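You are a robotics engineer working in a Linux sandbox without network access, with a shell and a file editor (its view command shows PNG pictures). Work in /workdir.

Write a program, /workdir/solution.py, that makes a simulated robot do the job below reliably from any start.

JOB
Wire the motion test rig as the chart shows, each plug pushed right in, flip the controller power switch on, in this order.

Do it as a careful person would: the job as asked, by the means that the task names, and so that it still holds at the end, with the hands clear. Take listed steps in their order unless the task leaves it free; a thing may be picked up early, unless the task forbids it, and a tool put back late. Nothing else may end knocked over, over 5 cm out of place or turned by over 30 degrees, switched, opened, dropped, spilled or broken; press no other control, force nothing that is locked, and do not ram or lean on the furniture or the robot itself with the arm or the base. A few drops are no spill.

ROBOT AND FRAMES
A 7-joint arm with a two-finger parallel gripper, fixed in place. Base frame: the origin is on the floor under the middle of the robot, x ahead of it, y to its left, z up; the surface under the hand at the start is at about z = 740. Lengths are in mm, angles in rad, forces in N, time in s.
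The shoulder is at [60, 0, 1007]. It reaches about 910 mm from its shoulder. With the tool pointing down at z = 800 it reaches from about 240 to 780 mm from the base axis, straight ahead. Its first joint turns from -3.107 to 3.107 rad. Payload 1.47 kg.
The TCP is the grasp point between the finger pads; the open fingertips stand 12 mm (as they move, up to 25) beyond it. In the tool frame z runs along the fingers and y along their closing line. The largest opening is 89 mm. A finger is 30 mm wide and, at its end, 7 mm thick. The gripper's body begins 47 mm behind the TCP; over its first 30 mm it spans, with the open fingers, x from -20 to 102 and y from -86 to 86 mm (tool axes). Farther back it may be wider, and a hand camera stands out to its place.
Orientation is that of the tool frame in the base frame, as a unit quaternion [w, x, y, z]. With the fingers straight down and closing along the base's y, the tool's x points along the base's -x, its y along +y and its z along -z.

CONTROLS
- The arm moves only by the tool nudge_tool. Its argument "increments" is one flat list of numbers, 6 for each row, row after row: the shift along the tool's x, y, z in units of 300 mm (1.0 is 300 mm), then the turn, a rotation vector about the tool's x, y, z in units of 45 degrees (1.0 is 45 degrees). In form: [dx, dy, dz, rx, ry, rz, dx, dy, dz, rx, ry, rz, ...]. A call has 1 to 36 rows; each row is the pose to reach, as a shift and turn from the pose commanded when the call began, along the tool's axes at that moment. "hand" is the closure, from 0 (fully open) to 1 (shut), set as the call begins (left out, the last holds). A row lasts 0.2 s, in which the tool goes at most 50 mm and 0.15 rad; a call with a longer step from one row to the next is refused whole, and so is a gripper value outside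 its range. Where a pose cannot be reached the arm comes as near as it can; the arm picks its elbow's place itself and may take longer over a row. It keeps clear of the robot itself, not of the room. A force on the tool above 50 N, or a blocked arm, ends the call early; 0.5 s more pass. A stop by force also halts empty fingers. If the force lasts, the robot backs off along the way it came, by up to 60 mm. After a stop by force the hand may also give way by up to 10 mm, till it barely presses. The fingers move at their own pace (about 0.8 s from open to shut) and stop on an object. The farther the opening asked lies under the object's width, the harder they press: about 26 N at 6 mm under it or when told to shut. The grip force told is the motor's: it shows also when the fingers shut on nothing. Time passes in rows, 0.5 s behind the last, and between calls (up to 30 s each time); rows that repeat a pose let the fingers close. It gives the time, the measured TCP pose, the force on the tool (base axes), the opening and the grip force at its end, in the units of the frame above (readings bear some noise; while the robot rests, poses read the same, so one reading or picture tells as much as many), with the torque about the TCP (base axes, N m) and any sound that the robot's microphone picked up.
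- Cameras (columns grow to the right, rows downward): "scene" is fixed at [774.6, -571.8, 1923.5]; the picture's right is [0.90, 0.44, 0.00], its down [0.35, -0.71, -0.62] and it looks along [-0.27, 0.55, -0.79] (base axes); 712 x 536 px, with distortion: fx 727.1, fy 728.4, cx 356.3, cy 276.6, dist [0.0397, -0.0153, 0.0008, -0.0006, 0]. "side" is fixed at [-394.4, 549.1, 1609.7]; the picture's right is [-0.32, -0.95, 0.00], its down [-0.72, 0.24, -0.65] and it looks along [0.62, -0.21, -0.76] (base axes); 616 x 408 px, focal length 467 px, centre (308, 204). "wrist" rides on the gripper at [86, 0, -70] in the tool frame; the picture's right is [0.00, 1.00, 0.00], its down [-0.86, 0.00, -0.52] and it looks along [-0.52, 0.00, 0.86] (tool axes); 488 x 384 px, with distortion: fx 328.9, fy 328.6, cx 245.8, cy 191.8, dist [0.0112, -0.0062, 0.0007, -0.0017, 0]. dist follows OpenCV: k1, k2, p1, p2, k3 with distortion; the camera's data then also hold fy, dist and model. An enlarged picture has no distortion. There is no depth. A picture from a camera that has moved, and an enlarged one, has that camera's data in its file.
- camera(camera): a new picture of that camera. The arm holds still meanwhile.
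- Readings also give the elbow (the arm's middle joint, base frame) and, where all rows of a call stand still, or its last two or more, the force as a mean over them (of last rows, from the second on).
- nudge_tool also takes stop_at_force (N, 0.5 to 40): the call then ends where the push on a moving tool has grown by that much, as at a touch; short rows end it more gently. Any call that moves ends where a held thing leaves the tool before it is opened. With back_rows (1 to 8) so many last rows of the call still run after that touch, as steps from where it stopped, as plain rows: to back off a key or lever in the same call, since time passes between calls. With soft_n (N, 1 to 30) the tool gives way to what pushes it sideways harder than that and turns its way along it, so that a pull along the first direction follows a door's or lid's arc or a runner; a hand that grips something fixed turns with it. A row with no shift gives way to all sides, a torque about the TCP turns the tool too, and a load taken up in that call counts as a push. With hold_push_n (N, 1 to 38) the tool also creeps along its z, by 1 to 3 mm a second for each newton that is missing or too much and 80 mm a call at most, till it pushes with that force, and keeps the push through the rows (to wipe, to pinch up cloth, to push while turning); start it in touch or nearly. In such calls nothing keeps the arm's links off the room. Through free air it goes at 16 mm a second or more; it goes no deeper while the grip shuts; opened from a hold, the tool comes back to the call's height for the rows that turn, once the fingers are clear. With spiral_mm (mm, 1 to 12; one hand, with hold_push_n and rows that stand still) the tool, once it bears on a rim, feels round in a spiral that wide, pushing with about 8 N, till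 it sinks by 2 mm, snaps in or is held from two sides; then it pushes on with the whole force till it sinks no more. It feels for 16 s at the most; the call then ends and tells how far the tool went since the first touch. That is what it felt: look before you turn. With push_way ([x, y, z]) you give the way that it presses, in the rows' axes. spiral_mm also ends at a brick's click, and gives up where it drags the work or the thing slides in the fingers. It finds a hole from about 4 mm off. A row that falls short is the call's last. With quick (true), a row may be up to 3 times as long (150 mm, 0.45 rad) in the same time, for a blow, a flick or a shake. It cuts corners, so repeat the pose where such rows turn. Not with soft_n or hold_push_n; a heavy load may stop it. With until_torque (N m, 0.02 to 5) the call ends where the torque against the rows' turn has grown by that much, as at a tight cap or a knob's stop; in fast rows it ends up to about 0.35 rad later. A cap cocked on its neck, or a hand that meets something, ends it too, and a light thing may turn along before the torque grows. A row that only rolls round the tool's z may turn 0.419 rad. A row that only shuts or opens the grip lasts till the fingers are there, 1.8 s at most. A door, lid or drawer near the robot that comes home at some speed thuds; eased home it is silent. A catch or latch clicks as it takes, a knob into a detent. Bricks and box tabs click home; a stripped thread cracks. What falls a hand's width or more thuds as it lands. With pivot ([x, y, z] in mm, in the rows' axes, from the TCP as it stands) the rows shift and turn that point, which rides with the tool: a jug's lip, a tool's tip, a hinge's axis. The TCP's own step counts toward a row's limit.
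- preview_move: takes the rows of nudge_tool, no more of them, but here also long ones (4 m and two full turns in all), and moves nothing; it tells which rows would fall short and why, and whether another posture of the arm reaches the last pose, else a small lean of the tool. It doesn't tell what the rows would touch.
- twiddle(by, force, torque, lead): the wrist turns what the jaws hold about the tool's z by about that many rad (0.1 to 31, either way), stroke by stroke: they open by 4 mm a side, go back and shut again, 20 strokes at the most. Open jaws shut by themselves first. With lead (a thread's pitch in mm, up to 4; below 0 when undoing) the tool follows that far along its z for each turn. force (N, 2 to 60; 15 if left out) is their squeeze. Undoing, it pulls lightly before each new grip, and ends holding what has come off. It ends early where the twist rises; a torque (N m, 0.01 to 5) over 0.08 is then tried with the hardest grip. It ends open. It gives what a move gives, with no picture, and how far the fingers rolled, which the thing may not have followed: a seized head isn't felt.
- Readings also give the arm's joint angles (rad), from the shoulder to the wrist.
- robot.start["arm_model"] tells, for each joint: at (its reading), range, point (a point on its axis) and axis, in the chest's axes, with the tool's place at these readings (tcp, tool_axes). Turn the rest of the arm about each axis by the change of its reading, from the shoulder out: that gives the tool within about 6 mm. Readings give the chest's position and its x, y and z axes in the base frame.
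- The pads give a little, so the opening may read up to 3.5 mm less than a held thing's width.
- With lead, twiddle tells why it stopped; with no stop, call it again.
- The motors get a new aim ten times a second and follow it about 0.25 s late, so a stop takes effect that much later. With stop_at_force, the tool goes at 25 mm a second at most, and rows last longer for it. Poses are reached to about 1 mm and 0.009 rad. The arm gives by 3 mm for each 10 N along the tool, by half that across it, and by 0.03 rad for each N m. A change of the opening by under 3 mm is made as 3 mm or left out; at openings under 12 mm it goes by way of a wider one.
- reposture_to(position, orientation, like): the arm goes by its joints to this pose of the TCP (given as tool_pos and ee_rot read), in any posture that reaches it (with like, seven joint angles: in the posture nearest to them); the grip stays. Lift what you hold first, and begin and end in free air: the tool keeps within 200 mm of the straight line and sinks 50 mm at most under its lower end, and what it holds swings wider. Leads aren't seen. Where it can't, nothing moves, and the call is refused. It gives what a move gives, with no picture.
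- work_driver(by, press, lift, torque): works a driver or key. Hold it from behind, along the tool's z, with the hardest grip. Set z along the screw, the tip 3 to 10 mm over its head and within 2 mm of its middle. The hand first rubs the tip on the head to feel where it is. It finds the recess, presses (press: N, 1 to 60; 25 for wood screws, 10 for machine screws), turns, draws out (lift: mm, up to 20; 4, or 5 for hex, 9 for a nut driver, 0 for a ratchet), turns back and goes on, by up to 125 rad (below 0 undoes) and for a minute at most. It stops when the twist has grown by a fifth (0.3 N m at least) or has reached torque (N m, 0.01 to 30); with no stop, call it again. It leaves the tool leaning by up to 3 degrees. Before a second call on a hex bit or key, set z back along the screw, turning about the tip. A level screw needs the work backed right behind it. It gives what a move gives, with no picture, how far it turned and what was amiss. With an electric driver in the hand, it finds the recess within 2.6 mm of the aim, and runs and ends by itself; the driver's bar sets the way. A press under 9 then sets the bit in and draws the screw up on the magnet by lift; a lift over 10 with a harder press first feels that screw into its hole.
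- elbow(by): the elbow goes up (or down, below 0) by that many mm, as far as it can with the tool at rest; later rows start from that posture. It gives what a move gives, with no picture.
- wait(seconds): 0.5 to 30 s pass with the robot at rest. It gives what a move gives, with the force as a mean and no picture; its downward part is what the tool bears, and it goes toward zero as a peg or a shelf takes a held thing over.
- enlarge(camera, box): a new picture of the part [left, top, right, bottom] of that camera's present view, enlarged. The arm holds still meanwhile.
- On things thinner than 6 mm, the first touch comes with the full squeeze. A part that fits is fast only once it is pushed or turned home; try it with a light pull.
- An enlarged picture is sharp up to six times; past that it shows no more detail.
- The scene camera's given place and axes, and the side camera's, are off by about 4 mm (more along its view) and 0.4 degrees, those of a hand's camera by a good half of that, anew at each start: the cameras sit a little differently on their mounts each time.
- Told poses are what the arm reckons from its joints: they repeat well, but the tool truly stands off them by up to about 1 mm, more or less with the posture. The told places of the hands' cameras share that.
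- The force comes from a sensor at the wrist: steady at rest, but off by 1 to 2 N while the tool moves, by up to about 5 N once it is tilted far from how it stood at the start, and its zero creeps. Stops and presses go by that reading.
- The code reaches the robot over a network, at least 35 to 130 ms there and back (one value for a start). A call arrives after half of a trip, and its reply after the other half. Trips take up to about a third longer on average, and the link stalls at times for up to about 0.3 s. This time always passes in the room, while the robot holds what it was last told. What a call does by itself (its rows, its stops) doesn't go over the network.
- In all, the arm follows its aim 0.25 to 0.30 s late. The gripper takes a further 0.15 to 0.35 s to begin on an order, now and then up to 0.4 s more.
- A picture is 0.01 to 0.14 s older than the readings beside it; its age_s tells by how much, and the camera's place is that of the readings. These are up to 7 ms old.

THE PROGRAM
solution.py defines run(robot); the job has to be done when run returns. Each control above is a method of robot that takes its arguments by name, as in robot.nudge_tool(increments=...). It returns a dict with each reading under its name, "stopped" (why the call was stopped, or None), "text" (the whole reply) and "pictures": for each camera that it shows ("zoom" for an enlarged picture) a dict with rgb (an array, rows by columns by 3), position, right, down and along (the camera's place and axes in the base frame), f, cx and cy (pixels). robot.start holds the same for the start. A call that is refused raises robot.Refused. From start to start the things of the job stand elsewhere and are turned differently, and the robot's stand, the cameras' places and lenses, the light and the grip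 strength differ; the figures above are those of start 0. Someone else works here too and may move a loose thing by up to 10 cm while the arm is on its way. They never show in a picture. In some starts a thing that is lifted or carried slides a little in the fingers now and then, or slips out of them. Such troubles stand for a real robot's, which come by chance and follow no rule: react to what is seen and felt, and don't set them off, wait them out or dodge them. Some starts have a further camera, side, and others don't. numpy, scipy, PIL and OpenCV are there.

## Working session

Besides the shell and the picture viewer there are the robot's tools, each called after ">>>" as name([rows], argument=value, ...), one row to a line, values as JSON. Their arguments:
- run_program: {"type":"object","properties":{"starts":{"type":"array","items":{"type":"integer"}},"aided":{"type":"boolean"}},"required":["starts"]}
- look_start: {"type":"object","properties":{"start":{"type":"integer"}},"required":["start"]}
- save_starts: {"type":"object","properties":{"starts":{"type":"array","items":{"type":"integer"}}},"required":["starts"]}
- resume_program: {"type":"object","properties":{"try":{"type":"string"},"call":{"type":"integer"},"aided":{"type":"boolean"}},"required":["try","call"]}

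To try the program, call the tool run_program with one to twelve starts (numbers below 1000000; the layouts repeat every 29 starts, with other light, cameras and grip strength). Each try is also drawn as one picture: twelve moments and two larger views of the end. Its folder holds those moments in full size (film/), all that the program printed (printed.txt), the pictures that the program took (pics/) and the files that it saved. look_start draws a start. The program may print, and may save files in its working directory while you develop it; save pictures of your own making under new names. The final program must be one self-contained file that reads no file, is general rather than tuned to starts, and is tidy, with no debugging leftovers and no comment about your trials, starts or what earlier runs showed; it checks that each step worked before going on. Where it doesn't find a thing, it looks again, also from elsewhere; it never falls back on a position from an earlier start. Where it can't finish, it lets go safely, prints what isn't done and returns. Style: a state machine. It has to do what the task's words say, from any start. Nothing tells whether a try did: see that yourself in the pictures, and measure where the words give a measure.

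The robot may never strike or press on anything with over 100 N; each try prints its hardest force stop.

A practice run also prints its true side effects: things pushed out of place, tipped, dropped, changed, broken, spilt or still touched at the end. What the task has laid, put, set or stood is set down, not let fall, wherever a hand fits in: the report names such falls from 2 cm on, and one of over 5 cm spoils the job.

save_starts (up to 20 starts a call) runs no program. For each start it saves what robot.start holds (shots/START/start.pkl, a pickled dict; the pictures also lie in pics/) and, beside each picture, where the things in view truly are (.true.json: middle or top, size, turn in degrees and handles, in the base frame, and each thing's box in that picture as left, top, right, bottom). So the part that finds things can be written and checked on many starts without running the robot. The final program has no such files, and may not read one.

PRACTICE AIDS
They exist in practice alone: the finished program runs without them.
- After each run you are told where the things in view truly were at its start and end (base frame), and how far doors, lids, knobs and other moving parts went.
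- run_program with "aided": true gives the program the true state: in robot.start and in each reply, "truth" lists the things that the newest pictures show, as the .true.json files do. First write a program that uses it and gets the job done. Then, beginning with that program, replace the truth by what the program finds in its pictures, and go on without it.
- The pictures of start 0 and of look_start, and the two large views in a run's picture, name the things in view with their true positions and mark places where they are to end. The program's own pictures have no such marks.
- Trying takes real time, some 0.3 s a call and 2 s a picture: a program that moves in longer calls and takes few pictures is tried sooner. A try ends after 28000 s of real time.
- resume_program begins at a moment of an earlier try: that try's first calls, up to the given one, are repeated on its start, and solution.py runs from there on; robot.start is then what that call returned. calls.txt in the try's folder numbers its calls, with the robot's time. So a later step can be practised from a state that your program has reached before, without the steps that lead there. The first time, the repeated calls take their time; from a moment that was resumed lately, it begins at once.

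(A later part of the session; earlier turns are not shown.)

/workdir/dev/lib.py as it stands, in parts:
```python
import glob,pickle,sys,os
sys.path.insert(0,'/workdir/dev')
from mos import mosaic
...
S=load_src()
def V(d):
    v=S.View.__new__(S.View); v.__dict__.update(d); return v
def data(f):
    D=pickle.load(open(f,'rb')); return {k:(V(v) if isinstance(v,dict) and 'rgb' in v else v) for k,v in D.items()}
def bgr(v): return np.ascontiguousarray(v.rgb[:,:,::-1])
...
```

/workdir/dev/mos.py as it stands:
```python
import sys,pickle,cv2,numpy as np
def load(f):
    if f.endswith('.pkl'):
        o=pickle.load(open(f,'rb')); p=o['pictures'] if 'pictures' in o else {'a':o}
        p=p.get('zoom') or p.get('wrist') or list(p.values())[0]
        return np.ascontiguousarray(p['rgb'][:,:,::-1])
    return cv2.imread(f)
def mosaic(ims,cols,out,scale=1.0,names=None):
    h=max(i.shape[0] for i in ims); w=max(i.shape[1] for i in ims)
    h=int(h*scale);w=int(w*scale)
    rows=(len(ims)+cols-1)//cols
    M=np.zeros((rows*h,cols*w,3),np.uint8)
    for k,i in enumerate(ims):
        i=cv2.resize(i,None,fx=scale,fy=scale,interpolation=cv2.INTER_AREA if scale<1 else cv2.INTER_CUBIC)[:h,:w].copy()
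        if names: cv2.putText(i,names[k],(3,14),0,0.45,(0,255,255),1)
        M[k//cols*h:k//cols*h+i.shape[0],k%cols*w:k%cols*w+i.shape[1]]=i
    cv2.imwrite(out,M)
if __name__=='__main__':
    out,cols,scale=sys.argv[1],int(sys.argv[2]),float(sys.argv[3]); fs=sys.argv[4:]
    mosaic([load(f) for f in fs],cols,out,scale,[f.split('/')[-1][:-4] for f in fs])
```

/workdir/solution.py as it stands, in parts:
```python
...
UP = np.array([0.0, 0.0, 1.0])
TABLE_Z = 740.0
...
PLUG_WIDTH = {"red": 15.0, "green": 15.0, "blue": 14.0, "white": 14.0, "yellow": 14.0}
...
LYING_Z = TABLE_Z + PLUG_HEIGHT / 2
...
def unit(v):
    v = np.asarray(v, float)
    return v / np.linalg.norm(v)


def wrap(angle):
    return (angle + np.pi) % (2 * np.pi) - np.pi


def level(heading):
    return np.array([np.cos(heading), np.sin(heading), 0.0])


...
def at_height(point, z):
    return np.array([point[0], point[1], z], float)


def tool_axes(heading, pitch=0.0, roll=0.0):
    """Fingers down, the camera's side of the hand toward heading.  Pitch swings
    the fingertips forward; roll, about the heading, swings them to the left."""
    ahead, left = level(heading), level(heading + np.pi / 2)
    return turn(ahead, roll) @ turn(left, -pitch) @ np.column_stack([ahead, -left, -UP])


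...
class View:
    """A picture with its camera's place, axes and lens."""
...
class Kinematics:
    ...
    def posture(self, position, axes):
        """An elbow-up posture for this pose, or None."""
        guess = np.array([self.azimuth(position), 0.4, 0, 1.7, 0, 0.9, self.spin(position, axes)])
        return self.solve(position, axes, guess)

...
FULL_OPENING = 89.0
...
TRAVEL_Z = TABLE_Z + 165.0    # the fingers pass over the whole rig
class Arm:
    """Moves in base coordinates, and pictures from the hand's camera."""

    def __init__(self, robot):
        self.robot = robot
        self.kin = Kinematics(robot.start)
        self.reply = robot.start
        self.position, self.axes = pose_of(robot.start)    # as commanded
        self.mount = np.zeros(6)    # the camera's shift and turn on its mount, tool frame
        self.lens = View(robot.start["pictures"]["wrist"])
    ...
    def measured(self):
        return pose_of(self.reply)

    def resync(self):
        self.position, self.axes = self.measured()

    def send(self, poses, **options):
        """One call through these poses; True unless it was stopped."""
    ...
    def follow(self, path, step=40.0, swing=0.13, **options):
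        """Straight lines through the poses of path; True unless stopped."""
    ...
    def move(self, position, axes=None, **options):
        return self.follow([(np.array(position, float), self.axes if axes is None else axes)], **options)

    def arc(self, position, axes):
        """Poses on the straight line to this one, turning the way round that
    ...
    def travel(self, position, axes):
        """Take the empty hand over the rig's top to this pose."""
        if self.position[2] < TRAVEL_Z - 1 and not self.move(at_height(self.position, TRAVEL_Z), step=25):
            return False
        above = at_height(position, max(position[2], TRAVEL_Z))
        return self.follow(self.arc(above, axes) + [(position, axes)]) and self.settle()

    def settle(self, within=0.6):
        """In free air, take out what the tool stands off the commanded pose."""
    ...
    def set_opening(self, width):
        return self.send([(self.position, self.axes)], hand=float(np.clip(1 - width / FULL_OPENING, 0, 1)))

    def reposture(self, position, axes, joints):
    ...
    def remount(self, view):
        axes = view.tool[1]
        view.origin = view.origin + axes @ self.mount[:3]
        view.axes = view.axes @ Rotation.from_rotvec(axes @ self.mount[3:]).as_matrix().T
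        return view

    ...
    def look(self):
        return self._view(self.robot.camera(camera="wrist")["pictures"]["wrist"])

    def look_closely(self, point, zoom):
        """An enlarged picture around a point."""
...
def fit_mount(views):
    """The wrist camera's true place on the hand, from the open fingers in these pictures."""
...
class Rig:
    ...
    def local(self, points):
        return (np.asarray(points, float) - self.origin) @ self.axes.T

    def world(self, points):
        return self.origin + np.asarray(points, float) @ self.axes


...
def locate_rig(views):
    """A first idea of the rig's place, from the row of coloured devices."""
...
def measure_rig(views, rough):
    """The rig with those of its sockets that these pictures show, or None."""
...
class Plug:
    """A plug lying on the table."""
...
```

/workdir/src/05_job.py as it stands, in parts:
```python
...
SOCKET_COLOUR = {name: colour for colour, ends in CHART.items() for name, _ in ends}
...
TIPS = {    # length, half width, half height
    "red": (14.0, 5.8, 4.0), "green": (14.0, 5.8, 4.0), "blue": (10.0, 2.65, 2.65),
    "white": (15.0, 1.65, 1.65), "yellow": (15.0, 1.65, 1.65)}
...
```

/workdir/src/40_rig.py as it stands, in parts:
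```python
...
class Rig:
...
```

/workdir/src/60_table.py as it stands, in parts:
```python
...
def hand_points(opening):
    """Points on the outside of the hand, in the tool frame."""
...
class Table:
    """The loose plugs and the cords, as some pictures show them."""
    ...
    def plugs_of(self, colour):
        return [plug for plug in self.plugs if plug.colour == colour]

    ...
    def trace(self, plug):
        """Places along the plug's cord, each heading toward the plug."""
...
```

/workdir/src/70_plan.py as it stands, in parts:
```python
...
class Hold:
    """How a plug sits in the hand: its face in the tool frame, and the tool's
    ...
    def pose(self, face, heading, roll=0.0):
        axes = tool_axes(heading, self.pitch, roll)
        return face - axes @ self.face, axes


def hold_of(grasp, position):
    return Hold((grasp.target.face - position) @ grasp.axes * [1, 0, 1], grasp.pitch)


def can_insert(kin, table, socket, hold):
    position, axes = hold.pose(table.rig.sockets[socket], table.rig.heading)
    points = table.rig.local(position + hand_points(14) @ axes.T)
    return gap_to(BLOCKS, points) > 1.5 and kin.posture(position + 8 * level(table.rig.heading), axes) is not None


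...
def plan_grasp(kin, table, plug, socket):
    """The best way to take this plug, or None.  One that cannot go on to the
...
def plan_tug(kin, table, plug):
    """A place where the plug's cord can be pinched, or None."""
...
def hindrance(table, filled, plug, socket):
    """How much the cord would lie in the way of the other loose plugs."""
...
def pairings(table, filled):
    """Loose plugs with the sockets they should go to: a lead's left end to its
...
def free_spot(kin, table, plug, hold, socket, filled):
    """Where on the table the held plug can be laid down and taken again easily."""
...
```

View /workdir/view/a.png

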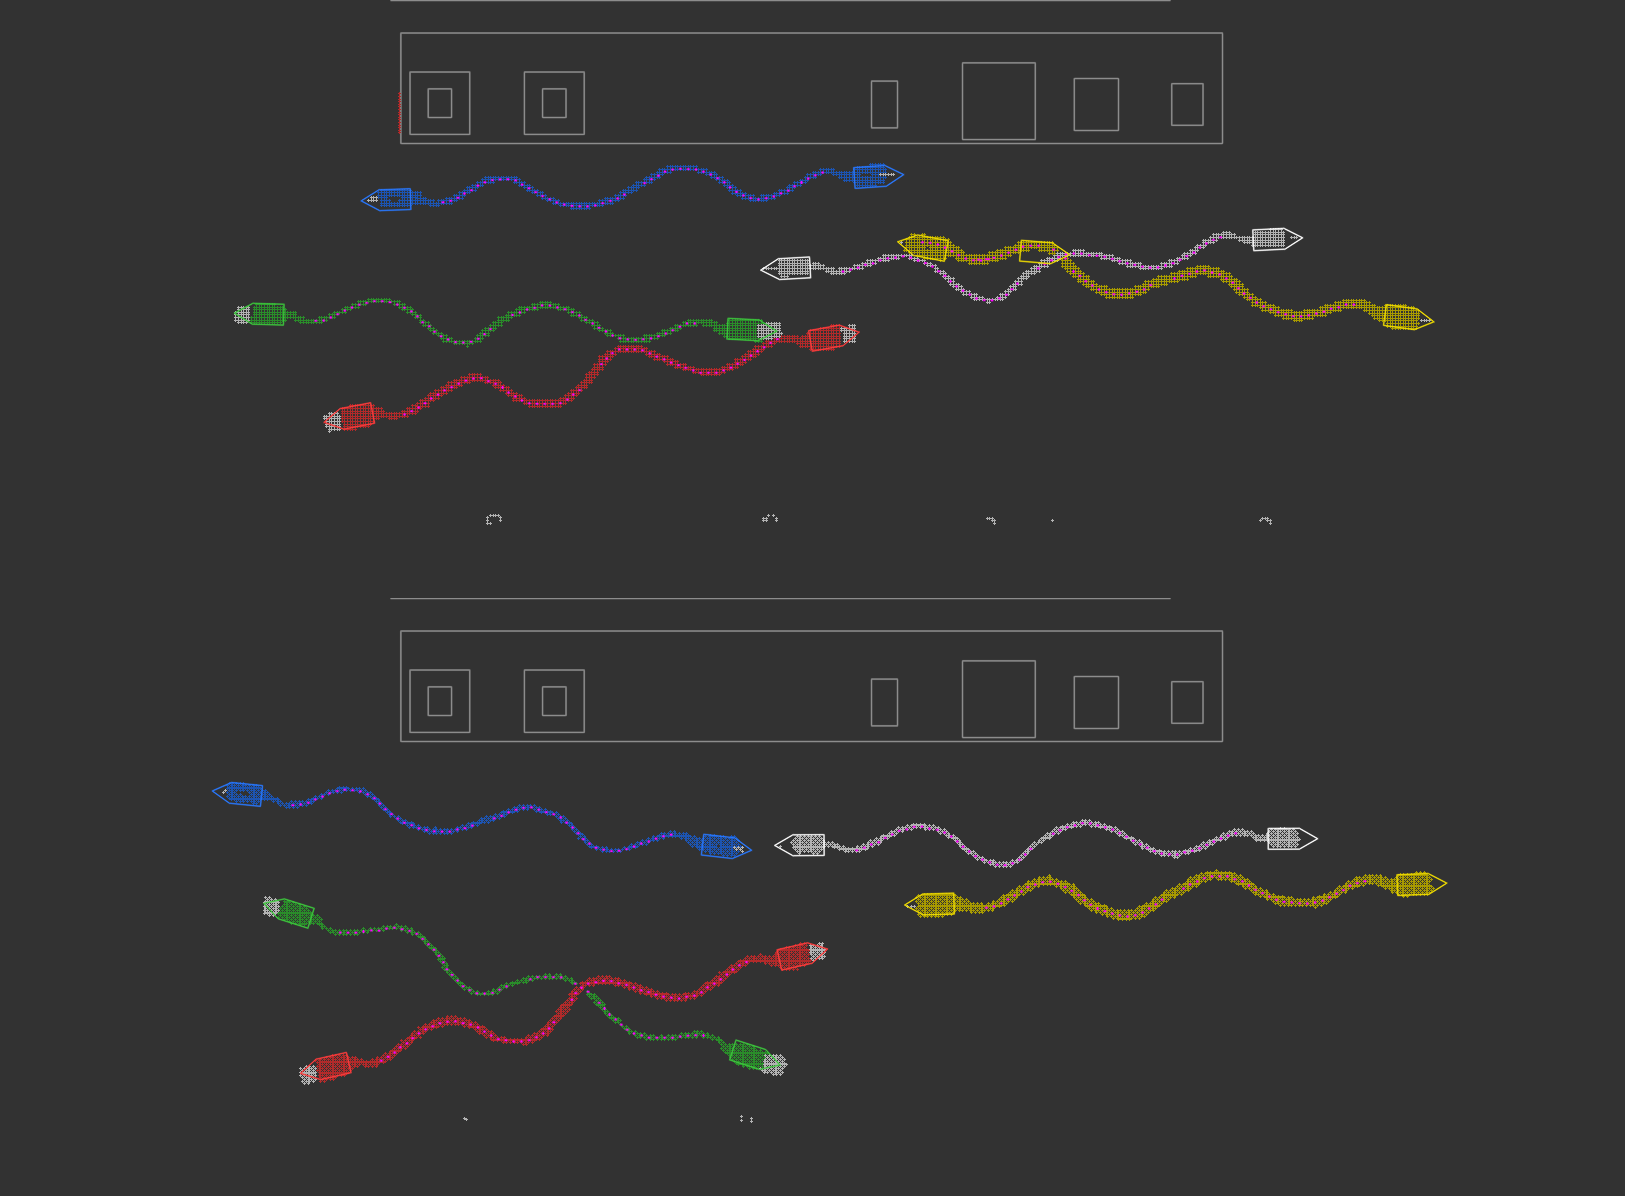

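```bash
cd /workdir; cat > src/80_job.py <<'E'


# ----------------------------------------------------------- state machine

SURVEY_Z = TABLE_Z + 360.0
MAX_PICKS = 45


class Job:
    """Each state is a method that returns the next state, or None at the end."""

    def __init__(self, robot):
        self.robot, self.arm = robot, Arm(robot)
        self.kin = self.arm.kin
        self.rig = self.table = None
        self.filled = []            # sockets with their plug pushed home
        self.tries = Counter()      # of each step
        self.failures = Counter()   # at each socket
        self.socket = self.plug = self.grasp = self.hold = None
        self.switched = False

    def again(self, step, limit):
        self.tries[step] += 1
        return self.tries[step] <= limit

    @property
    def ahead(self):
        return level(self.rig.heading)

    def reach_upright(self, position, axes):
        """Travel high up to this pose, arriving with the elbow upright."""
        arm, joints = self.arm, self.kin.posture(position, axes)
        if joints is not None and abs(arm.joints[2]) > 0.8:
            if arm.position[2] < SURVEY_Z - 40:
                arm.travel(at_height(arm.position, TRAVEL_Z), arm.axes)
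                arm.travel(position, axes)
            arm.reposture(position, axes, joints)
        return arm.travel(position, axes)

    def overview(self, places):
        """Pictures of the table in front of the rig, from these places (u, v)."""
        views, axes = [], tool_axes(self.rig.heading, 0.35)
        for u, v in places:
            go = self.reach_upright if abs(u) < 150 else self.arm.travel
            go(self.rig.world([u, v, SURVEY_Z]), axes)
            views.append(self.arm.look())
        return views

    # ------------------------------------------------------------- the rig

    def find_rig(self):
        views = [View(picture) for picture in self.robot.start["pictures"].values()]
        self.rig = locate_rig(views)
        for azimuth in self.kin.azimuth(self.arm.position) + np.array([0, 0.6, 1.2, -0.6, -1.2]):
            if self.rig is None:
                self.arm.travel(at_height(self.kin.shoulder + 400 * level(azimuth), SURVEY_Z), tool_axes(azimuth, 0.7))
                views.append(self.arm.look())
                self.rig = locate_rig(views)
        return self.give_up if self.rig is None else self.measure_sockets

    def measure_sockets(self):
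        arm, rough = self.arm, self.rig
        arm.set_opening(FULL_OPENING)
        views = self.overview([(50, -165), (-200, -165)])
        for u in np.array([-170, -20, 130, 280]) + 35 * self.tries["sockets"]:
            position = rough.world([u, -120, TRAVEL_Z])
            facing = rough.heading + min(0, wrap(self.kin.azimuth(position) - 0.15 - rough.heading))
            arm.travel(position, tool_axes(facing + np.pi, -0.15))
            views.append(arm.look())
        if not arm.mount.any():
            arm.mount = fit_mount(views)
            views = [arm.remount(view) for view in views]
        rig = measure_rig(views[2:], rough)
        if rig is not None:
            rig.sockets = {**rough.sockets, **rig.sockets}
            self.rig = rig
        if len(self.rig.sockets) == len(SOCKET_COLOUR):
            return self.survey
        return self.measure_sockets if self.again("sockets", 3) else self.give_up

    # ---------------------------------------------------------- the choice

    def survey(self):
        if len(self.filled) == len(SOCKET_COLOUR):
            return self.inspect
        if not self.again("pick", MAX_PICKS):
            return self.give_up
        self.arm.travel(at_height(self.arm.position, max(self.arm.position[2], TRAVEL_Z)), self.arm.axes)
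        self.arm.set_opening(FULL_OPENING)
        places = [(-290, -140), (50, -165), (390, -135)]
        if self.rig.local(self.arm.position)[0] > 50:
            places.reverse()
        self.table = Table(self.overview(places), self.rig, self.filled)
        return self.choose

    def choose(self):
        options = []
        for plug, socket in pairings(self.table, self.filled):
            grasp = plan_grasp(self.kin, self.table, plug, socket)
            cost = 7.0 if grasp is None else grasp.cost
            cost += hindrance(self.table, self.filled, plug, socket) + 2 * self.failures[socket]
            options.append((cost, socket, plug))
        if not options:
            return self.give_up
        _, self.socket, self.plug = min(options, key=lambda option: option[0])
        return self.aim

    def failed(self):
        self.failures[self.socket] += 1
        return self.survey

    def hover(self, plug):
        """Put the camera over a plug."""
        for pitch in (0.0, 0.2, 0.4):
            position = at_height(plug.middle - level(plug.heading) * (10 + 150 * pitch), TRAVEL_Z)
            axes = tool_axes(plug.heading, pitch)
            if self.kin.posture(position, axes) is not None:
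                return self.arm.travel(position, axes)
        azimuth = self.kin.azimuth(plug.middle)
        return self.arm.travel(at_height(plug.middle - 150 * level(azimuth), TRAVEL_Z), tool_axes(azimuth, 0.7))

    def aim(self):
        """Look at the chosen plug from close by, and settle how to take it."""
        if not self.hover(self.plug):
            return self.failed()
        near = Table([self.arm.look_closely(self.plug.middle, 1.7)], self.rig, self.filled)
        found = [p for p in near.plugs_of(self.plug.colour) if np.linalg.norm(p.middle - self.plug.middle) < 30]
        if not found:
            return self.failed()
        self.plug = found[0]
        self.grasp = plan_grasp(self.kin, near, self.plug, self.socket)
        return self.tug if self.grasp is None else self.grip

    # ------------------------------------------------------------ handling

    def descend(self, grasp):
        """Bring the open fingers down round a plug or cord; True if they got there."""
        arm, position = self.arm, grasp.position
        arm.set_opening(grasp.opening)
        if not (arm.travel(position + grasp.upward * (TRAVEL_Z - position[2]), grasp.axes)
                and arm.move(position + 24 * grasp.upward, step=12, stop_at_force=8) and arm.settle()):
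            return False
        if not arm.move(position, step=4, stop_at_force=3.5):
            arm.move(arm.position + 0.6 * grasp.upward)
        return (arm.position - position) @ grasp.upward < max(1.5, 6.5 - grasp.lift)

    def withdraw(self, upward=UP):
        self.arm.move(self.arm.position + 25 * upward, step=8)
        self.arm.move(self.arm.position + upward * (TRAVEL_Z - self.arm.position[2]), step=25)

    def holding(self):
        return abs(self.arm.opening - PLUG_WIDTH[self.plug.colour]) < 2.5

    def grip(self):
        arm, grasp = self.arm, self.grasp
        if self.descend(grasp):
            arm.set_opening(0)
            if self.holding():
                self.hold = hold_of(grasp, arm.measured()[0])
                return self.lift
            arm.set_opening(grasp.opening)
        self.withdraw(grasp.upward)
        return self.failed()

    def held_face(self):
        return self.arm.position + self.arm.axes @ self.hold.face

    def lift(self):
        """Raise the plug and bring it clear of the rig, with the hand upright."""
        face, heading = self.held_face() + 14 * self.grasp.upward, self.plug.heading
        u, v, _ = self.rig.local(face)
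        clear = self.rig.world([u, min(v, CARRY_V), TABLE_Z + 28])
        path = [self.hold.pose(face, heading, self.grasp.roll), self.hold.pose(clear, heading)]
        if not self.arm.follow(path, step=10, stop_at_force=7) or not self.holding():
            return self.let_go
        return self.carry if can_insert(self.kin, self.table, self.socket, self.hold) else self.lay_aside

    def carry(self):
        arm, rig = self.arm, self.rig
        u = rig.local(rig.sockets[self.socket])[0]
        raised = arm.position + UP * (CARRY_Z - self.held_face()[2])
        if not (arm.move(raised, step=10, stop_at_force=7)
                and arm.follow(arm.arc(*self.hold.pose(rig.world([u, CARRY_V, CARRY_Z]), rig.heading))
                               + [self.hold.pose(rig.world([u, -55, CARRY_Z]), rig.heading)],
                               step=15, swing=0.1, stop_at_force=7)):
            return self.let_go
        self.tries["push"] = 0
        return self.check_hold

    def see_hold(self):
        """Update how the plug sits in the hand; False if it does not show there."""
        view = self.arm.look_closely(self.held_face() - 4 * self.arm.axes[:, 0], 3.0)
        face, pitch, plainness = fit_held(view, self.plug.colour, self.hold.face, self.hold.pitch)
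        if plainness < 0.5:
            return False
        self.hold = Hold(face, pitch if abs(pitch - self.hold.pitch) > 0.03 else self.hold.pitch)
        return True

    def check_hold(self):
        if not self.holding():
            return self.let_go
        self.plug = Plug(self.plug.colour, at_height(self.held_face(), LYING_Z), self.rig.heading, 1.0)
        if self.see_hold() and can_insert(self.kin, self.table, self.socket, self.hold):
            return self.insert
        self.failures[self.socket] += 1
        return self.lay_aside

    def push_home(self, force):
        """Press along the socket's axis; True if the plug is heard snapping in."""
        arm = self.arm
        arm.send([(arm.position, arm.axes)] * 3, hold_push_n=force, spiral_mm=5,
                 push_way=(self.ahead @ arm.axes).tolist())
        arm.resync()
        return "snap" in arm.reply["text"].partition("heard")[2].split("\n")[0]

    def insert(self):
        arm, tip = self.arm, TIPS[self.plug.colour][0]
        home, axes = self.hold.pose(self.rig.sockets[self.socket], self.rig.heading)
        before = home - (tip + 6) * self.ahead
        if (arm.follow([(before - 6 * self.ahead + 10 * UP, axes), (before, axes)], step=8, stop_at_force=7)
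                and arm.settle() and self.holding()):
            arm.move(home - (tip + 1) * self.ahead, step=3, stop_at_force=5)
            snapped = self.push_home(32)
            gap = (home - arm.measured()[0]) @ self.ahead
            if not snapped and gap < tip - 4:
                snapped = self.push_home(38)
                gap = (home - arm.measured()[0]) @ self.ahead
            if snapped or gap < 1.5:
                return self.release
        arm.move(arm.position - (tip + 8) * self.ahead, step=5, stop_at_force=30)
        u = self.rig.local(self.held_face())[0]
        if not arm.move(*self.hold.pose(self.rig.world([u, -55, CARRY_Z]), self.rig.heading), step=8, stop_at_force=8):
            return self.let_go
        if self.again("push", 2):
            return self.check_hold
        self.failures[self.socket] += 1
        return self.lay_aside

    def release(self):
        self.arm.set_opening(24)
        self.withdraw()
        self.filled.append(self.socket)
        print(f"{self.plug.colour} plug is in {self.socket}")
        return self.survey

    # ------------------------------------------------------------ recovery

    def put_down(self):
        """Lower the hand till the plug or the fingers meet the table, and open."""
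        arm = self.arm
        if arm.opening > 8:
            drop = (arm.position + hand_points(26) @ arm.axes.T)[:, 2].min() - TABLE_Z - 1
            arm.move(arm.position - UP * drop, step=4, stop_at_force=3.5)
        arm.set_opening(26)
        self.withdraw()

    def let_go(self):
        """The plug slipped out or its cord is caught."""
        self.put_down()
        return self.failed()

    def lay_aside(self):
        """Lay the held plug where it can be taken better."""
        arm = self.arm
        spot = free_spot(self.kin, self.table, self.plug, self.hold, self.socket, self.filled)
        over = at_height(spot.face, self.held_face()[2])
        arm.follow(arm.arc(*self.hold.pose(over, spot.heading)), step=15, swing=0.1, stop_at_force=7)
        self.put_down()
        return self.survey

    def tug(self):
        """Draw a plug that cannot be taken out into the open by its cord."""
        arm, rig = self.arm, self.rig
        grasp = plan_tug(self.kin, self.table, self.plug)
        if grasp is None:
            return self.failed()
        spot = grasp.target.face
        pull = rig.axes @ (70 * unit(spot - self.plug.middle))
        v = rig.local(spot)[1]
        pull[1] = np.clip(v + pull[1], -230, -100) - v
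        if self.descend(grasp):
            arm.set_opening(0)
            raised = arm.position + 6 * grasp.upward
            arm.follow([(raised, arm.axes), (raised + pull @ rig.axes, arm.axes)], step=10, stop_at_force=6)
            arm.move(arm.position - 4 * UP, step=4, stop_at_force=3.5)
            arm.set_opening(grasp.opening)
        self.withdraw(grasp.upward)
        self.failures[self.socket] += 0.3
        return self.survey

    # ------------------------------------------------------------- the end

    def inspect(self):
        return self.flip_switch

    def flip_switch(self):
        arm, rig = self.arm, self.rig
        axes, z = tool_axes(rig.heading - np.pi / 2), TABLE_Z + 101
        arm.set_opening(44)
        if arm.travel(rig.world([0, 25, TRAVEL_Z]), axes) and arm.move(rig.world([0, 25, z]), step=10, stop_at_force=5):
            arm.move(rig.world([0, 36, z]), step=5, stop_at_force=10)
            arm.move(rig.world([0, 54, z]), step=2, stop_at_force=36)
            self.switched = "click" in arm.reply["text"]
            arm.move(rig.world([0, 40, z]), step=5)
        self.withdraw()
        return self.finish

    def give_up(self):
        return self.finish

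    def finish(self):
        if self.rig is not None:
            self.arm.travel(self.rig.world([50, -165, SURVEY_Z - 100]), tool_axes(self.rig.heading, 0.35))
        for socket, colour in SOCKET_COLOUR.items():
            if socket not in self.filled:
                print(f"not done: {colour} plug into {socket}")
        print("the controller is switched on" if self.switched else "not done: power switch")
        return None


def run(robot):
    job = Job(robot)
    state = job.find_rig
    while state is not None:
        state = state()
E
cat > dev/trace.py <<'E'


# ---- development tracing
import pickle, traceback
_LOG=[]; _DATA=[]; _N=[0]
def _p(*a):
    s=' '.join(str(x) for x in a); _LOG.append(s)
def _r(x,n=1): return np.round(np.asarray(x,float),n).tolist()
class _Spy:
    def __init__(s,robot): s._r=robot; s.start=robot.start; s.Refused=robot.Refused
    def __getattr__(s,name):
        f=getattr(s._r,name)
        def g(**k):
            _N[0]+=1; r=f(**k)
            if name in('nudge_tool','reposture_to'):
                heard=[l for l in r['text'].split('\n') if 'heard' in l or 'first touch' in l]
                if r['stopped'] or heard: _p('     #%d'%_N[0],'STOP' if r['stopped'] else '',(r['stopped'] or '')[:70],' '.join(heard)[:200],'F',_r(r['ft_force']),'z',r['tool_pos'][2],'w',r['gripper_width'])
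            if 'truth' in r: _Spy.truth=r['truth']
            return r
        return g
_Spy.truth=None
_fit=fit_held
def fit_held(view,colour,face,pitch):
    r=_fit(view,colour,face,pitch); _DATA.append(('held',_N[0],dict(view.__dict__),colour,face,pitch))
    _p('     held #%d'%_N[0],_r(face),'d',_r(r[0]-face),'pitch',round(pitch,2),'d',round(r[1]-pitch,3),'q',round(r[2],2),'w',view.opening); return r
_ti=Table.__init__
def _tinit(s,views,rig,filled):
    _ti(s,views,rig,filled); _DATA.append(('table',_N[0],[dict(v.__dict__) for v in views],dict(rig.__dict__),list(filled),_Spy.truth))
    _p('     table #%d'%_N[0],' '.join('%s(%d,%d,%d|%.2f)'%(p.colour[0],*rig.local(p.middle)[:2],np.degrees(wrap(p.heading-rig.heading)),p.score) for p in sorted(s.plugs,key=lambda p:p.colour)))
Table.__init__=_tinit
_ph=Job.push_home
def _push(s,*a,**k):
    r=_ph(s,*a,**k); P,R=s.arm.measured(); _p('     push',a,r,'face-socket',_r(s.rig.axes@(P+R@s.hold.face-s.rig.sockets[s.socket])),'F',_r(s.rig.axes@s.arm.force),'w',s.arm.opening); return r
Job.push_home=_push
def run(robot):
    job=Job(_Spy(robot)); state=job.find_rig; names=[]
    try:
        while state is not None:
            n=state.__name__; x=''; names.append(n)
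            if n=='aim': x=(job.plug.colour,job.socket)
            if n=='grip': g=job.grasp; x=dict(p=g.pitch,r=round(float(g.roll),2),o=g.opening,s=g.setback,l=g.lift,c=round(float(g.cost),1))
            if n=='lift': x=job.arm.opening
            _p('#%d %.0fs'%(_N[0],job.arm.reply['time']),n,x)
            state=state()
    except Exception:
        _p(traceback.format_exc()); print(traceback.format_exc()[-600:])
    open('log.txt','w').write('\n'.join(_LOG)+'\n'); pickle.dump(_DATA,open('data.pkl','wb'))
    C=Counter(names); print({k:C[k] for k in C if k in('survey','tug','lay_aside','let_go','insert','turn_over','reseat','search')},dict(job.failures))
E
cat > dev/mk.sh <<'E'
#!/bin/bash
cd /workdir; cat src/*.py | sed 's/^        print(f"{self.plug.colour} plug is in.*$//' > solution.py; cat dev/trace.py >> solution.py; python3 -m py_compile solution.py
E
chmod +x dev/mk.sh; dev/mk.sh
```

```text
(no output)
```

>>> run_program(starts=[25])

```text
start 25: the program ran to its end; ended at 1235 s after 788 calls; force stops 0; side effects: none; picture: runs/011_start25/film.png
truly, at the start (base frame, mm): red lead middle [74.0, 452.0, 744.0]; red plug middle [-83.0, 549.0, 747.0], turned 58.0 degrees; red plug middle [232.0, 355.0, 747.0], turned -122.0 degrees; green lead middle [66.0, 489.0, 743.0]; green plug middle [-20.0, 653.0, 747.0], turned 28.0 degrees; green plug middle [152.0, 325.0, 747.0], turned -152.0 degrees; blue lead middle [134.0, 600.0, 743.0]; blue plug middle [19.0, 743.0, 747.0], turned 39.0 degrees; blue plug middle [248.0, 457.0, 747.0], turned -141.0 degrees; white lead middle [429.0, 282.0, 743.0]; white plug middle [296.0, 411.0, 747.0], turned 46.0 degrees; white plug middle [562.0, 153.0, 747.0], turned -134.0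 degrees; yellow lead middle [470.0, 183.0, 743.0]; yellow plug middle [334.0, 308.0, 747.0], turned 47.0 degrees; yellow plug middle [607.0, 57.0, 747.0], turned -133.0 degrees; controller power switch middle [412.0, 441.0, 818.0], turned to -0.0 degrees (shut 0.0, open 50.0)
truly, at the end (base frame, mm): red lead middle [206.0, 524.0, 768.0]; red plug middle [146.0, 658.0, 778.0], turned -43.0 degrees; red plug middle [269.0, 535.0, 778.0], turned -43.0 degrees; green lead middle [204.0, 478.0, 756.0]; green plug middle [208.0, 596.0, 778.0], turned -44.0 degrees; green plug middle [300.0, 504.0, 778.0], turned -45.0 degrees; blue lead middle [314.0, 372.0, 758.0]; blue plug middle [330.0, 472.0, 778.0], turned -45.0 degrees; blue plug middle [449.0, 353.0, 778.0], turned -46.0 degrees; white lead middle [376.0, 309.0, 758.0]; white plug middle [363.0, 442.0, 778.0], turned -45.0 degrees; white plug middle [504.0, 302.0, 778.0], turned -45.0 degrees; yellow lead middle [418.0, 272.0, 758.0]; yellow plug middle [394.0, 411.0, 778.0], turned -45.0 degrees; yellow plug middle [553.0, 252.0, 778.0], turned -45.0 degrees; controller power switch middle [420.0, 449.0, 818.0], turned to 50.0 degrees (shut 0.0, open 50.0)
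truly, parts that move: controller power switch turns from 0 (shut) to 50 (open) degrees: -0 at the start, -0 to 50 on the way, 50 at the end
the controller is switched on
{'survey': 24, 'insert': 10, 'lay_aside': 2, 'let_go': 1} {'controller FAN': 11, 'end stop': 1}
```

```bash
cd /workdir; cut -c1-230 runs/011_start25/log.txt | grep -v -E "^#[0-9]+ [0-9]+s (choose|carry|check_hold|release|insert) *$" | head -220
```

```text
#0 0s find_rig 
#0 0s measure_sockets 
#22 26s survey 
     table #34 b(491,-40,84|1.25) b(129,-80,-96|1.22) g(453,-132,72|1.14) g(105,-240,-107|1.13) r(69,-165,-77|1.26) r(424,-249,102|1.26) w(59,-79,89|1.22) w(-306,-75,-89|1.20) y(-40,-125,93|1.24) y(-406,-110,-88|1.19) y(-188,-129,
#34 43s aim ('green', 'Y motor')
     table #39 g(452,-132,72|1.06) r(424,-249,103|1.21)
#39 52s grip {'p': 0.12, 'r': 0.0, 'o': 26, 's': 4, 'l': 1.8, 'c': 0.2}
#47 65s lift 14.9
     held #51 [19.5, 0.0, 24.3] d [0.1, 0.0, -0.0] pitch 0.12 d -0.012 q 0.76 w 15.2
     #55 STOP stopped in row 3: it sank and bears again, or is held from two sides;  the tool went since the first touch: [9.8, 10.4, 0.7] heard: snap F [-0.1, -0.2, -0.1] z 800.7 w 14.9
     push (32,) True face-socket [-0.4, 1.3, -2.7] F [-0.1, -0.2, -0.1] w 14.9
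#58 92s survey 
     table #72 b(128,-80,-98|1.24) b(492,-40,84|1.23) g(77,-242,-85|1.01) r(423,-249,96|1.27) r(69,-166,-73|1.27) w(59,-80,90|1.18) w(-306,-75,-89|1.15) y(-41,-125,93|1.24) y(-406,-110,-87|1.21)
#72 107s aim ('red', 'X motor')
     table #76 r(423,-249,96|1.11)
#76 115s grip {'p': 0.12, 'r': 0.0, 'o': 26, 's': 4, 'l': 1.8, 'c': 0.2}
#82 127s lift 15.2
     held #86 [18.3, 0.0, 23.7] d [0.4, -0.4, 0.4] pitch 0.12 d -0.006 q 0.78 w 15.2
     #91 STOP stopped in row 3: it sank and bears again, or is held from two sides;  the tool went since the first touch: [8.4, 9.0, 0.5] heard: snap F [-1.1, -0.5, -0.4] z 800.2 w 14.9
     push (32,) True face-socket [0.3, 1.0, -2.9] F [0.4, -1.1, -0.4] w 14.9
#94 154s survey 
     table #107 b(492,-41,84|1.25) b(128,-80,-96|1.20) g(77,-242,-85|0.97) r(69,-165,-77|1.26) w(-306,-75,-89|1.15) w(59,-79,90|1.04) y(-406,-109,-87|1.23) y(-41,-125,92|1.22)
#107 168s aim ('yellow', 'bed probe')
     table #111 y(-406,-110,-87|1.30)
#111 174s grip {'p': 0.12, 'r': 0.0, 'o': 26, 's': 4, 'l': 1.8, 'c': 0.2}
#117 186s lift 13.9
     held #121 [19.2, 0.0, 24.6] d [0.7, 0.1, 0.8] pitch 0.12 d -0.004 q 0.74 w 13.9
     #125 STOP stopped in row 3: it sank and bears again, or is held from two sides;  the tool went since the first touch: [8.2, 8.2, 1.1] heard: snap F [-0.5, -1.0, -0.2] z 801.3 w 13.9
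     push (32,) True face-socket [-0.1, -0.2, -3.0] F [-0.4, -1.1, -0.2] w 13.9
#128 212s survey 
     table #147 b(492,-41,83|1.25) b(129,-80,-97|1.24) g(77,-242,-85|1.07) r(69,-166,-77|1.27) r(340,-44,20|0.67) w(-306,-75,-89|1.12) w(59,-80,90|1.01) y(8,-118,50|1.22) y(-227,-42,-3|0.60)
#147 231s aim ('yellow', 'controller PROBE')
     table #152 r(68,-166,-77|1.29) y(8,-119,51|1.26)
#152 237s grip {'p': 0.0, 'r': 0.0, 'o': 26, 's': 4, 'l': 1.8, 'c': 0.0}
#161 252s lift 13.9
     held #165 [19.1, 0.0, 19.5] d [0.1, -0.2, 0.5] pitch 0.0 d 0.0 q 0.79 w 13.9
     #171 STOP stopped in row 3: it sank and bears again, or is held from two sides;  the tool went since the first touch: [8.8, 9.0, 0.9] heard: snap F [-0.6, -0.6, -0.8] z 798.3 w 13.9
     push (32,) True face-socket [0.0, -0.6, -1.8] F [0.0, -0.8, -0.8] w 13.9
#174 274s survey 
     table #186 b(491,-41,83|1.27) b(128,-80,-96|1.24) g(77,-242,-85|1.06) r(70,-165,-77|1.25) w(-306,-75,-89|1.14) w(59,-79,90|1.12)
#186 288s aim ('white', 'controller STOP')
     table #191 r(67,-165,-77|1.28) w(57,-79,90|0.85)
#191 295s grip {'p': 0.0, 'r': 0.0, 'o': 26, 's': 4, 'l': 1.8, 'c': 0.0}
#199 309s lift 13.9
     held #203 [19.1, 0.0, 19.8] d [0.8, 0.1, 0.5] pitch 0.0 d -0.001 q 0.69 w 13.9
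     #206 STOP stopped in row 3: it sank and bears again, or is held from two sides;  the tool went since the first touch: [6.5, 7.3, 0.0] heard: snap F [-0.4, -0.2, -1.2] z 797.9 w 13.9
     push (32,) True face-socket [-0.3, 0.0, -2.5] F [0.1, -0.4, -1.2] w 13.9
#209 330s survey 
     table #224 b(492,-41,83|1.26) b(128,-80,-97|1.25) g(77,-242,-84|1.06) r(70,-165,-78|1.26) w(-257,-91,-66|1.15) y(-10,-43,19|0.64) y(-192,-102,-89|0.61)
#224 347s aim ('blue', 'fan')
     table #226 b(128,-80,-95|1.25)
#226 352s grip {'p': 0.0, 'r': 0.0, 'o': 26, 's': 4, 'l': 1.8, 'c': 0.0}
#234 366s lift 13.9
#235 368s lay_aside 
     #237 STOP stopped in row 6: the force on the tool changed by as much as was aske  F [0.1, -0.1, 0.0] z 767.0 w 13.9
#240 376s survey 
     table #253 b(483,-42,77|1.27) b(128,-128,-97|1.23) g(77,-242,-84|1.03) r(69,-166,-77|1.26) w(-258,-91,-67|1.15) y(-10,-42,17|0.68) y(-202,-103,-88|0.60)
#253 392s aim ('blue', 'fan')
     table #258 b(127,-128,-95|1.24)
#258 399s grip {'p': 0.0, 'r': 0.0, 'o': 26, 's': 4, 'l': 1.8, 'c': 0.0}
#266 413s lift 13.9
     held #270 [18.7, 0.0, 20.5] d [0.9, -0.0, 0.4] pitch 0.0 d 0.002 q 0.76 w 13.9
     #274 STOP stopped in row 3: it sank and bears again, or is held from two sides;  the tool went since the first touch: [7.1, 6.9, 0.4] heard: snap F [-1.1, 0.5, -1.8] z 799.2 w 13.9
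     push (32,) True face-socket [0.2, -0.1, -1.9] F [1.1, -0.4, -1.8] w 13.9
#277 440s survey 
     table #294 b(237,-113,75|1.10) g(53,-266,-96|1.05) r(70,-165,-78|1.26) w(-258,-91,-66|1.12)
#294 459s aim ('red', 'controller X')
     table #299 r(71,-166,-77|1.16)
#299 466s grip {'p': 0.0, 'r': 0.0, 'o': 26, 's': 4, 'l': 1.8, 'c': 0.0}
#305 478s lift 15.2
     held #309 [19.0, 0.0, 20.2] d [3.2, 0.0, 0.7] pitch 0.0 d -0.01 q 0.79 w 14.9
     #315 STOP stopped in row 3: it sank and bears again, or is held from two sides;  the tool went since the first touch: [7.9, 8.4, 0.3] heard: snap F [-0.9, 0.0, -0.6] z 798.6 w 15.2
     push (32,) True face-socket [0.1, 0.7, -3.9] F [0.6, -0.6, -0.6] w 15.2
#318 504s survey 
     table #329 b(235,-112,88|0.93) g(50,-270,-102|1.13) r(340,-42,11|0.65) w(-258,-91,-66|1.13) y(-193,-103,-88|0.65)
#329 516s aim ('green', 'controller Y')
     table #334 g(52,-269,-99|1.20)
#334 524s grip {'p': 0.0, 'r': 0.0, 'o': 26, 's': 4, 'l': 1.8, 'c': 0.0}
#342 538s lift 15.2
     held #346 [19.5, -0.0, 20.0] d [2.3, 0.0, 0.4] pitch 0.0 d -0.003 q 0.74 w 15.2
     #352 STOP stopped in row 3: it sank and bears again, or is held from two sides;  the tool went since the first touch: [9.7, 10.3, 0.3] heard: snap F [-1.8, -2.0, 1.0] z 798.4 w 14.9
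     push (32,) True face-socket [-0.1, 0.5, -3.2] F [-0.1, -2.7, 1.0] w 14.9
#355 565s survey 
     table #368 b(237,-112,89|0.93) w(-258,-91,-67|1.15) y(-218,-88,153|0.60)
#368 580s aim ('blue', 'controller FAN')
     table #372 b(236,-112,86|1.17)
#372 586s grip {'p': 0.0, 'r': 0.0, 'o': 24, 's': 4, 'l': 6.0, 'c': 1.5}
     #377 STOP stopped in row 7: the force on the tool changed by as much as was aske  F [0.2, 2.0, 1.8] z 777.5 w 23.9
#380 601s survey 
     table #398 b(236,-111,90|1.00) w(-257,-91,-66|1.14) y(-192,-103,-88|0.60)
#398 620s aim ('white', 'end stop')
     table #401 w(-254,-92,113|1.01)
#401 625s grip {'p': 0.0, 'r': 0.0, 'o': 26, 's': 4, 'l': 1.8, 'c': 0.0}
#406 642s lift 13.9
     held #410 [19.0, -0.0, 20.4] d [-3.5, -0.1, -0.0] pitch 0.0 d 0.0 q 0.64 w 13.9
#410 650s lay_aside 
     #412 STOP stopped in row 12: the force on the tool changed by as much as was ask  F [0.2, 0.3, 1.0] z 767.4 w 13.9
#415 663s survey 
     table #430 b(237,-111,90|1.00) w(-213,-182,-128|0.93)
#430 678s aim ('white', 'end stop')
     table #435 w(-208,-178,-129|0.79)
#435 687s grip {'p': 0.0, 'r': 0.0, 'o': 26, 's': 4, 'l': 1.8, 'c': 0.0}
#444 701s lift 13.9
     held #448 [18.7, 0.0, 20.1] d [3.9, -0.0, 0.6] pitch 0.0 d -0.005 q 0.59 w 13.9
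     #453 STOP stopped in row 3: it sank and bears again, or is held from two sides;  the tool went since the first touch: [11.4, 10.4, 0.6] heard: snap F [-0.5, 0.3, 0.1] z 798.8 w 13.9
     push (32,) True face-socket [0.5, -0.1, -3.6] F [0.6, -0.1, 0.1] w 13.9
#456 726s survey 
     table #471 b(236,-111,90|1.00) y(-167,-109,87|0.67)
#471 742s aim ('blue', 'controller FAN')
     table #476 b(236,-111,88|1.17)
#476 750s grip {'p': 0.0, 'r': 0.0, 'o': 24, 's': 4, 'l': 6.0, 'c': 1.5}
     #484 STOP stopped in row 7: the force on the tool changed by as much as was aske  F [0.1, 1.1, 2.0] z 776.4 w 23.9
#487 767s survey 
     table #502 b(236,-111,91|0.98) y(-226,-44,-5|0.61)
#502 784s aim ('blue', 'controller FAN')
     table #507 b(235,-110,88|1.18)
#507 791s grip {'p': 0.0, 'r': 0.0, 'o': 24, 's': 4, 'l': 6.0, 'c': 1.5}
     #513 STOP stopped in row 7: the force on the tool changed by as much as was aske  F [0.3, 1.4, 2.2] z 775.8 w 23.6
#516 807s survey 
     table #535 b(236,-111,90|1.03) y(-64,-114,-147|0.65) y(-90,-127,96|0.60)
#535 827s aim ('blue', 'controller FAN')
     table #538 b(235,-110,88|1.14)
#538 834s grip {'p': 0.0, 'r': 0.0, 'o': 24, 's': 4, 'l': 6.0, 'c': 1.5}
     #546 STOP stopped in row 7: the force on the tool changed by as much as was aske  F [0.0, 1.7, 2.2] z 774.7 w 24.5
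#549 851s survey 
     table #566 b(235,-110,90|0.97) y(-167,-109,86|0.65) y(-64,-114,-146|0.64)
#566 870s aim ('blue', 'controller FAN')
     table #570 b(234,-110,88|1.13)
#570 877s grip {'p': 0.0, 'r': 0.0, 'o': 24, 's': 4, 'l': 6.0, 'c': 1.5}
     #577 STOP stopped in row 7: the force on the tool changed by as much as was aske  F [0.2, 1.2, 1.5] z 776.6 w 23.9
#580 893s survey 
     table #600 b(236,-109,87|1.10) y(-64,-113,-146|0.68) y(-92,-127,101|0.63) y(-167,-110,85|0.61)
#600 914s aim ('blue', 'controller FAN')
     table #604 b(235,-108,88|1.13)
#604 922s grip {'p': 0.0, 'r': 0.0, 'o': 24, 's': 4, 'l': 6.0, 'c': 1.5}
     #609 STOP stopped in row 7: the force on the tool changed by as much as was aske  F [0.6, 1.4, 1.6] z 775.7 w 23.9
#612 936s survey 
     table #625 b(237,-108,88|1.07) y(-166,-109,86|0.61)
#625 952s aim ('blue', 'controller FAN')
     table #627 b(235,-108,88|1.10)
#627 958s grip {'p': 0.0, 'r': 0.0, 'o': 24, 's': 4, 'l': 6.0, 'c': 1.5}
     #634 STOP stopped in row 7: the force on the tool changed by as much as was aske  F [0.3, 0.8, 1.2] z 776.0 w 23.6
#637 975s survey 
     table #651 b(237,-108,87|1.04) y(-90,-127,97|0.66) y(-167,-109,86|0.61)
#651 991s aim ('blue', 'controller FAN')
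     table #654 b(235,-108,87|1.11)
#654 998s grip {'p': 0.0, 'r': 0.0, 'o': 24, 's': 4, 'l': 6.0, 'c': 1.5}
     #661 STOP stopped in row 7: the force on the tool changed by as much as was aske  F [0.5, 1.8, 1.8] z 774.8 w 23.9
#664 1014s survey 
     table #679 b(222,-108,84|0.93)
#679 1031s aim ('blue', 'controller FAN')
     table #682 b(226,-107,86|0.96)
#682 1038s grip {'p': 0.0, 'r': 0.0, 'o': 24, 's': 4, 'l': 6.0, 'c': 1.5}
     #686 STOP stopped in row 7: the force on the tool changed by as much as was aske  F [0.1, 0.8, 1.0] z 778.3 w 24.5
#689 1052s survey 
     table #705 b(226,-105,84|1.03) y(-91,-126,99|0.63)
#705 1069s aim ('blue', 'controller FAN')
     table #709 b(217,-105,84|0.66)
#709 1077s grip {'p': 0.0, 'r': 0.0, 'o': 24, 's': 4, 'l': 6.0, 'c': 1.5}
#715 1089s lift 14.3
     #718 STOP stopped in row 13: the force on the tool changed by as much as was ask  F [0.1, 4.7, -0.5] z 818.0 w 13.9
#718 1096s let_go 
     #719 STOP stopped in row 12: the force on the tool changed by as much as was ask  F [0.2, 3.4, 1.3] z 780.5 w 13.9
#722 1103s survey 
     table #735 b(136,-85,-5|1.21)
#735 1118s aim ('blue', 'controller FAN')
     table #737 b(135,-88,-8|1.11)
#737 1122s grip {'p': 0.0, 'r': 0.0, 'o': 24, 's': 4, 'l': 6.0, 'c': 1.5}
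#743 1130s survey 
     table #755 b(136,-84,-4|1.18) y(-10,-43,18|0.66)
#755 1144s aim ('blue', 'controller FAN')
     table #760 b(135,-88,-8|1.13)
#760 1151s grip {'p': 0.0, 'r': 0.0, 'o': 24, 's': 4, 'l': 6.0, 'c': 1.5}
#767 1164s lift 14.9
     held #771 [18.3, 0.0, 25.2] d [4.8, -0.1, -0.2] pitch 0.0 d -0.015 q 0.61 w 14.3
     #774   the tool went since the first touch: [1.9, 3.5, 1.6] F [-7.5, 0.3, -11.3] z 804.2 w 13.9
     push (32,) False face-socket [-0.1, -5.0, 0.6] F [5.5, -5.1, -11.3] w 13.9
     #775 STOP stopped in row 3: it sank and bears again, or is held from two sides;  the tool went since the first touch: [0.7, 4.0, -1.5] heard: snap F [-1.0, 0.6, -0.7] z 802.9 w 13.9
     push (38,) True face-socket [-0.2, -0.9, 0.1] F [1.1, -0.3, -0.7] w 13.9
#778 1216s survey 
#778 1216s inspect 
#778 1216s flip_switch 
     #783   heard: click F [-2.3, -0.7, 0.8] z 840.4 w 44.3
#786 1231s finish 
```

View /workdir/runs/011_start25/film.png

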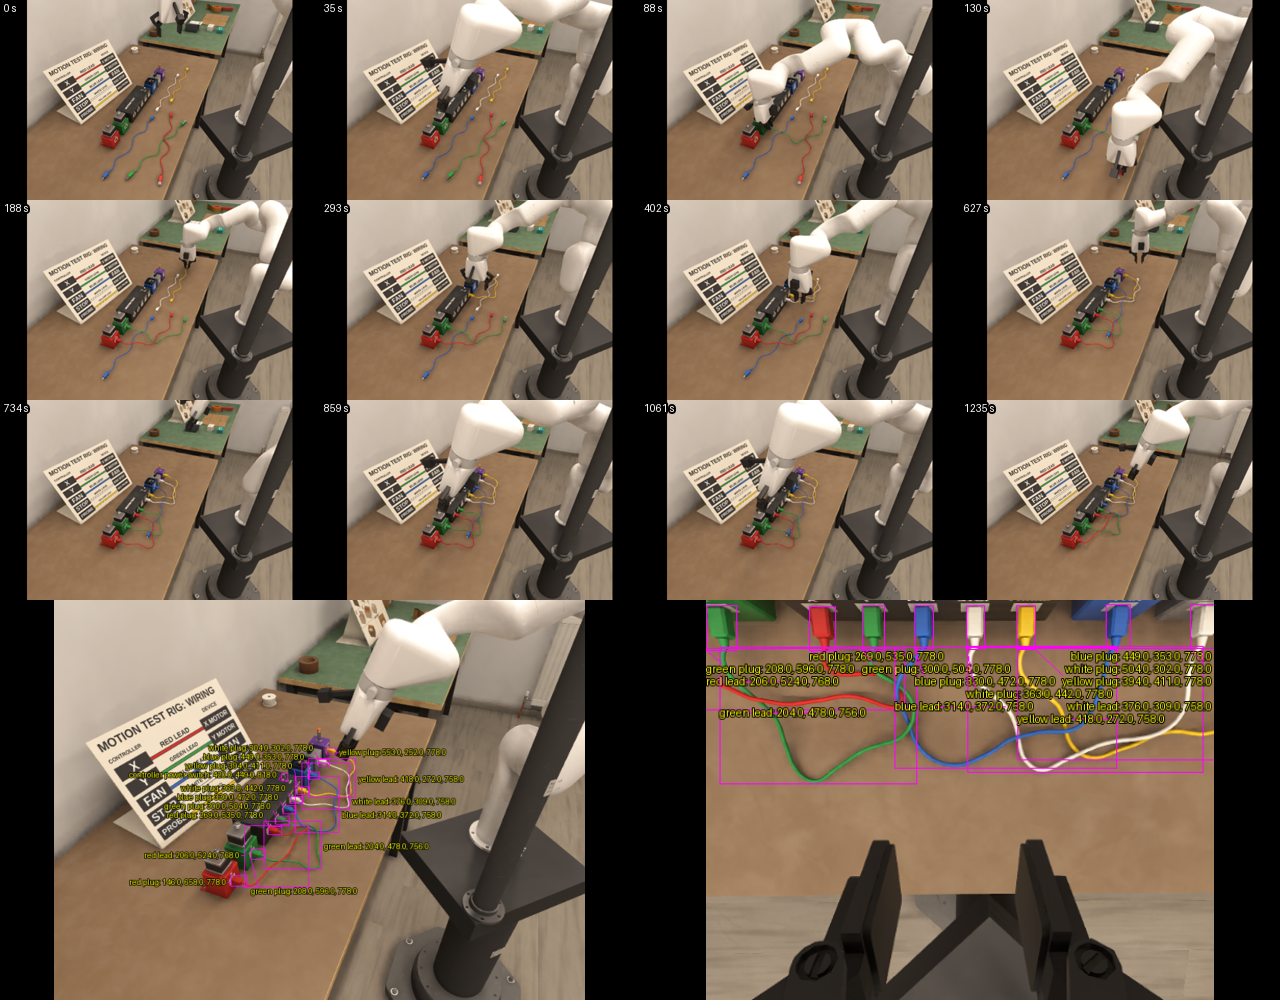

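```bash
cd /workdir; cat >> dev/lib.py <<'E'
def runlog(d):
    return pickle.load(open(glob.glob(f'/workdir/runs/{d}/data.pkl')[0],'rb'))
def gam(v): return (255*(bgr(v)/255.)**0.75).astype(np.uint8)
def rig_of(d): return S.Rig(d['origin'],d['heading'],d['sockets'])
E
cat > dev/show.py <<'E'
import sys; sys.path.insert(0,'/workdir/dev')
from lib import *
# usage: show.py cols scale run:n,n,n[.k] ...
ims=[]
for a in sys.argv[3:]:
    d,ns=a.split(':'); L=runlog(d)
    for n in ns.split(','):
        n,_,k=n.partition('.')
        for e in L:
            if e[1]==int(n):
                vs=e[2] if isinstance(e[2],list) else [e[2]]
                for v in ([vs[int(k)]] if k else vs):
                    im=gam(V(v)); cv2.putText(im,f'{d[4:]} #{n}',(4,14),0,0.5,(0,255,255),1); ims.append(im)
mosaic(ims,int(sys.argv[1]),'/workdir/view/a.png',float(sys.argv[2]))
E
python3 dev/show.py 4 1 011_start25:401,410,435,448,372,476,735.1,771; ls -la --time-style=full-iso runs/011_start25 | head -8
```

```text
total 58148
drwxr-xr-x  4 agent agent     4096 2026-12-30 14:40:26.853909099 +0000 .
drwxr-xr-x 15 agent agent     4096 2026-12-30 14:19:38.421856443 +0000 ..
-rw-r--r--  1 agent agent    17686 1970-01-01 00:00:00.000000000 +0000 calls.txt
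-rw-r--r--  1 agent agent 58020627 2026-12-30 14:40:05.405908195 +0000 data.pkl
drwxr-xr-x  2 agent agent     4096 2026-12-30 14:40:26.805909097 +0000 film
-rw-r--r--  1 agent agent  1386447 1970-01-01 00:00:00.000000000 +0000 film.png
-rw-r--r--  1 agent agent    13293 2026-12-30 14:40:05.386206689 +0000 log.txt
```

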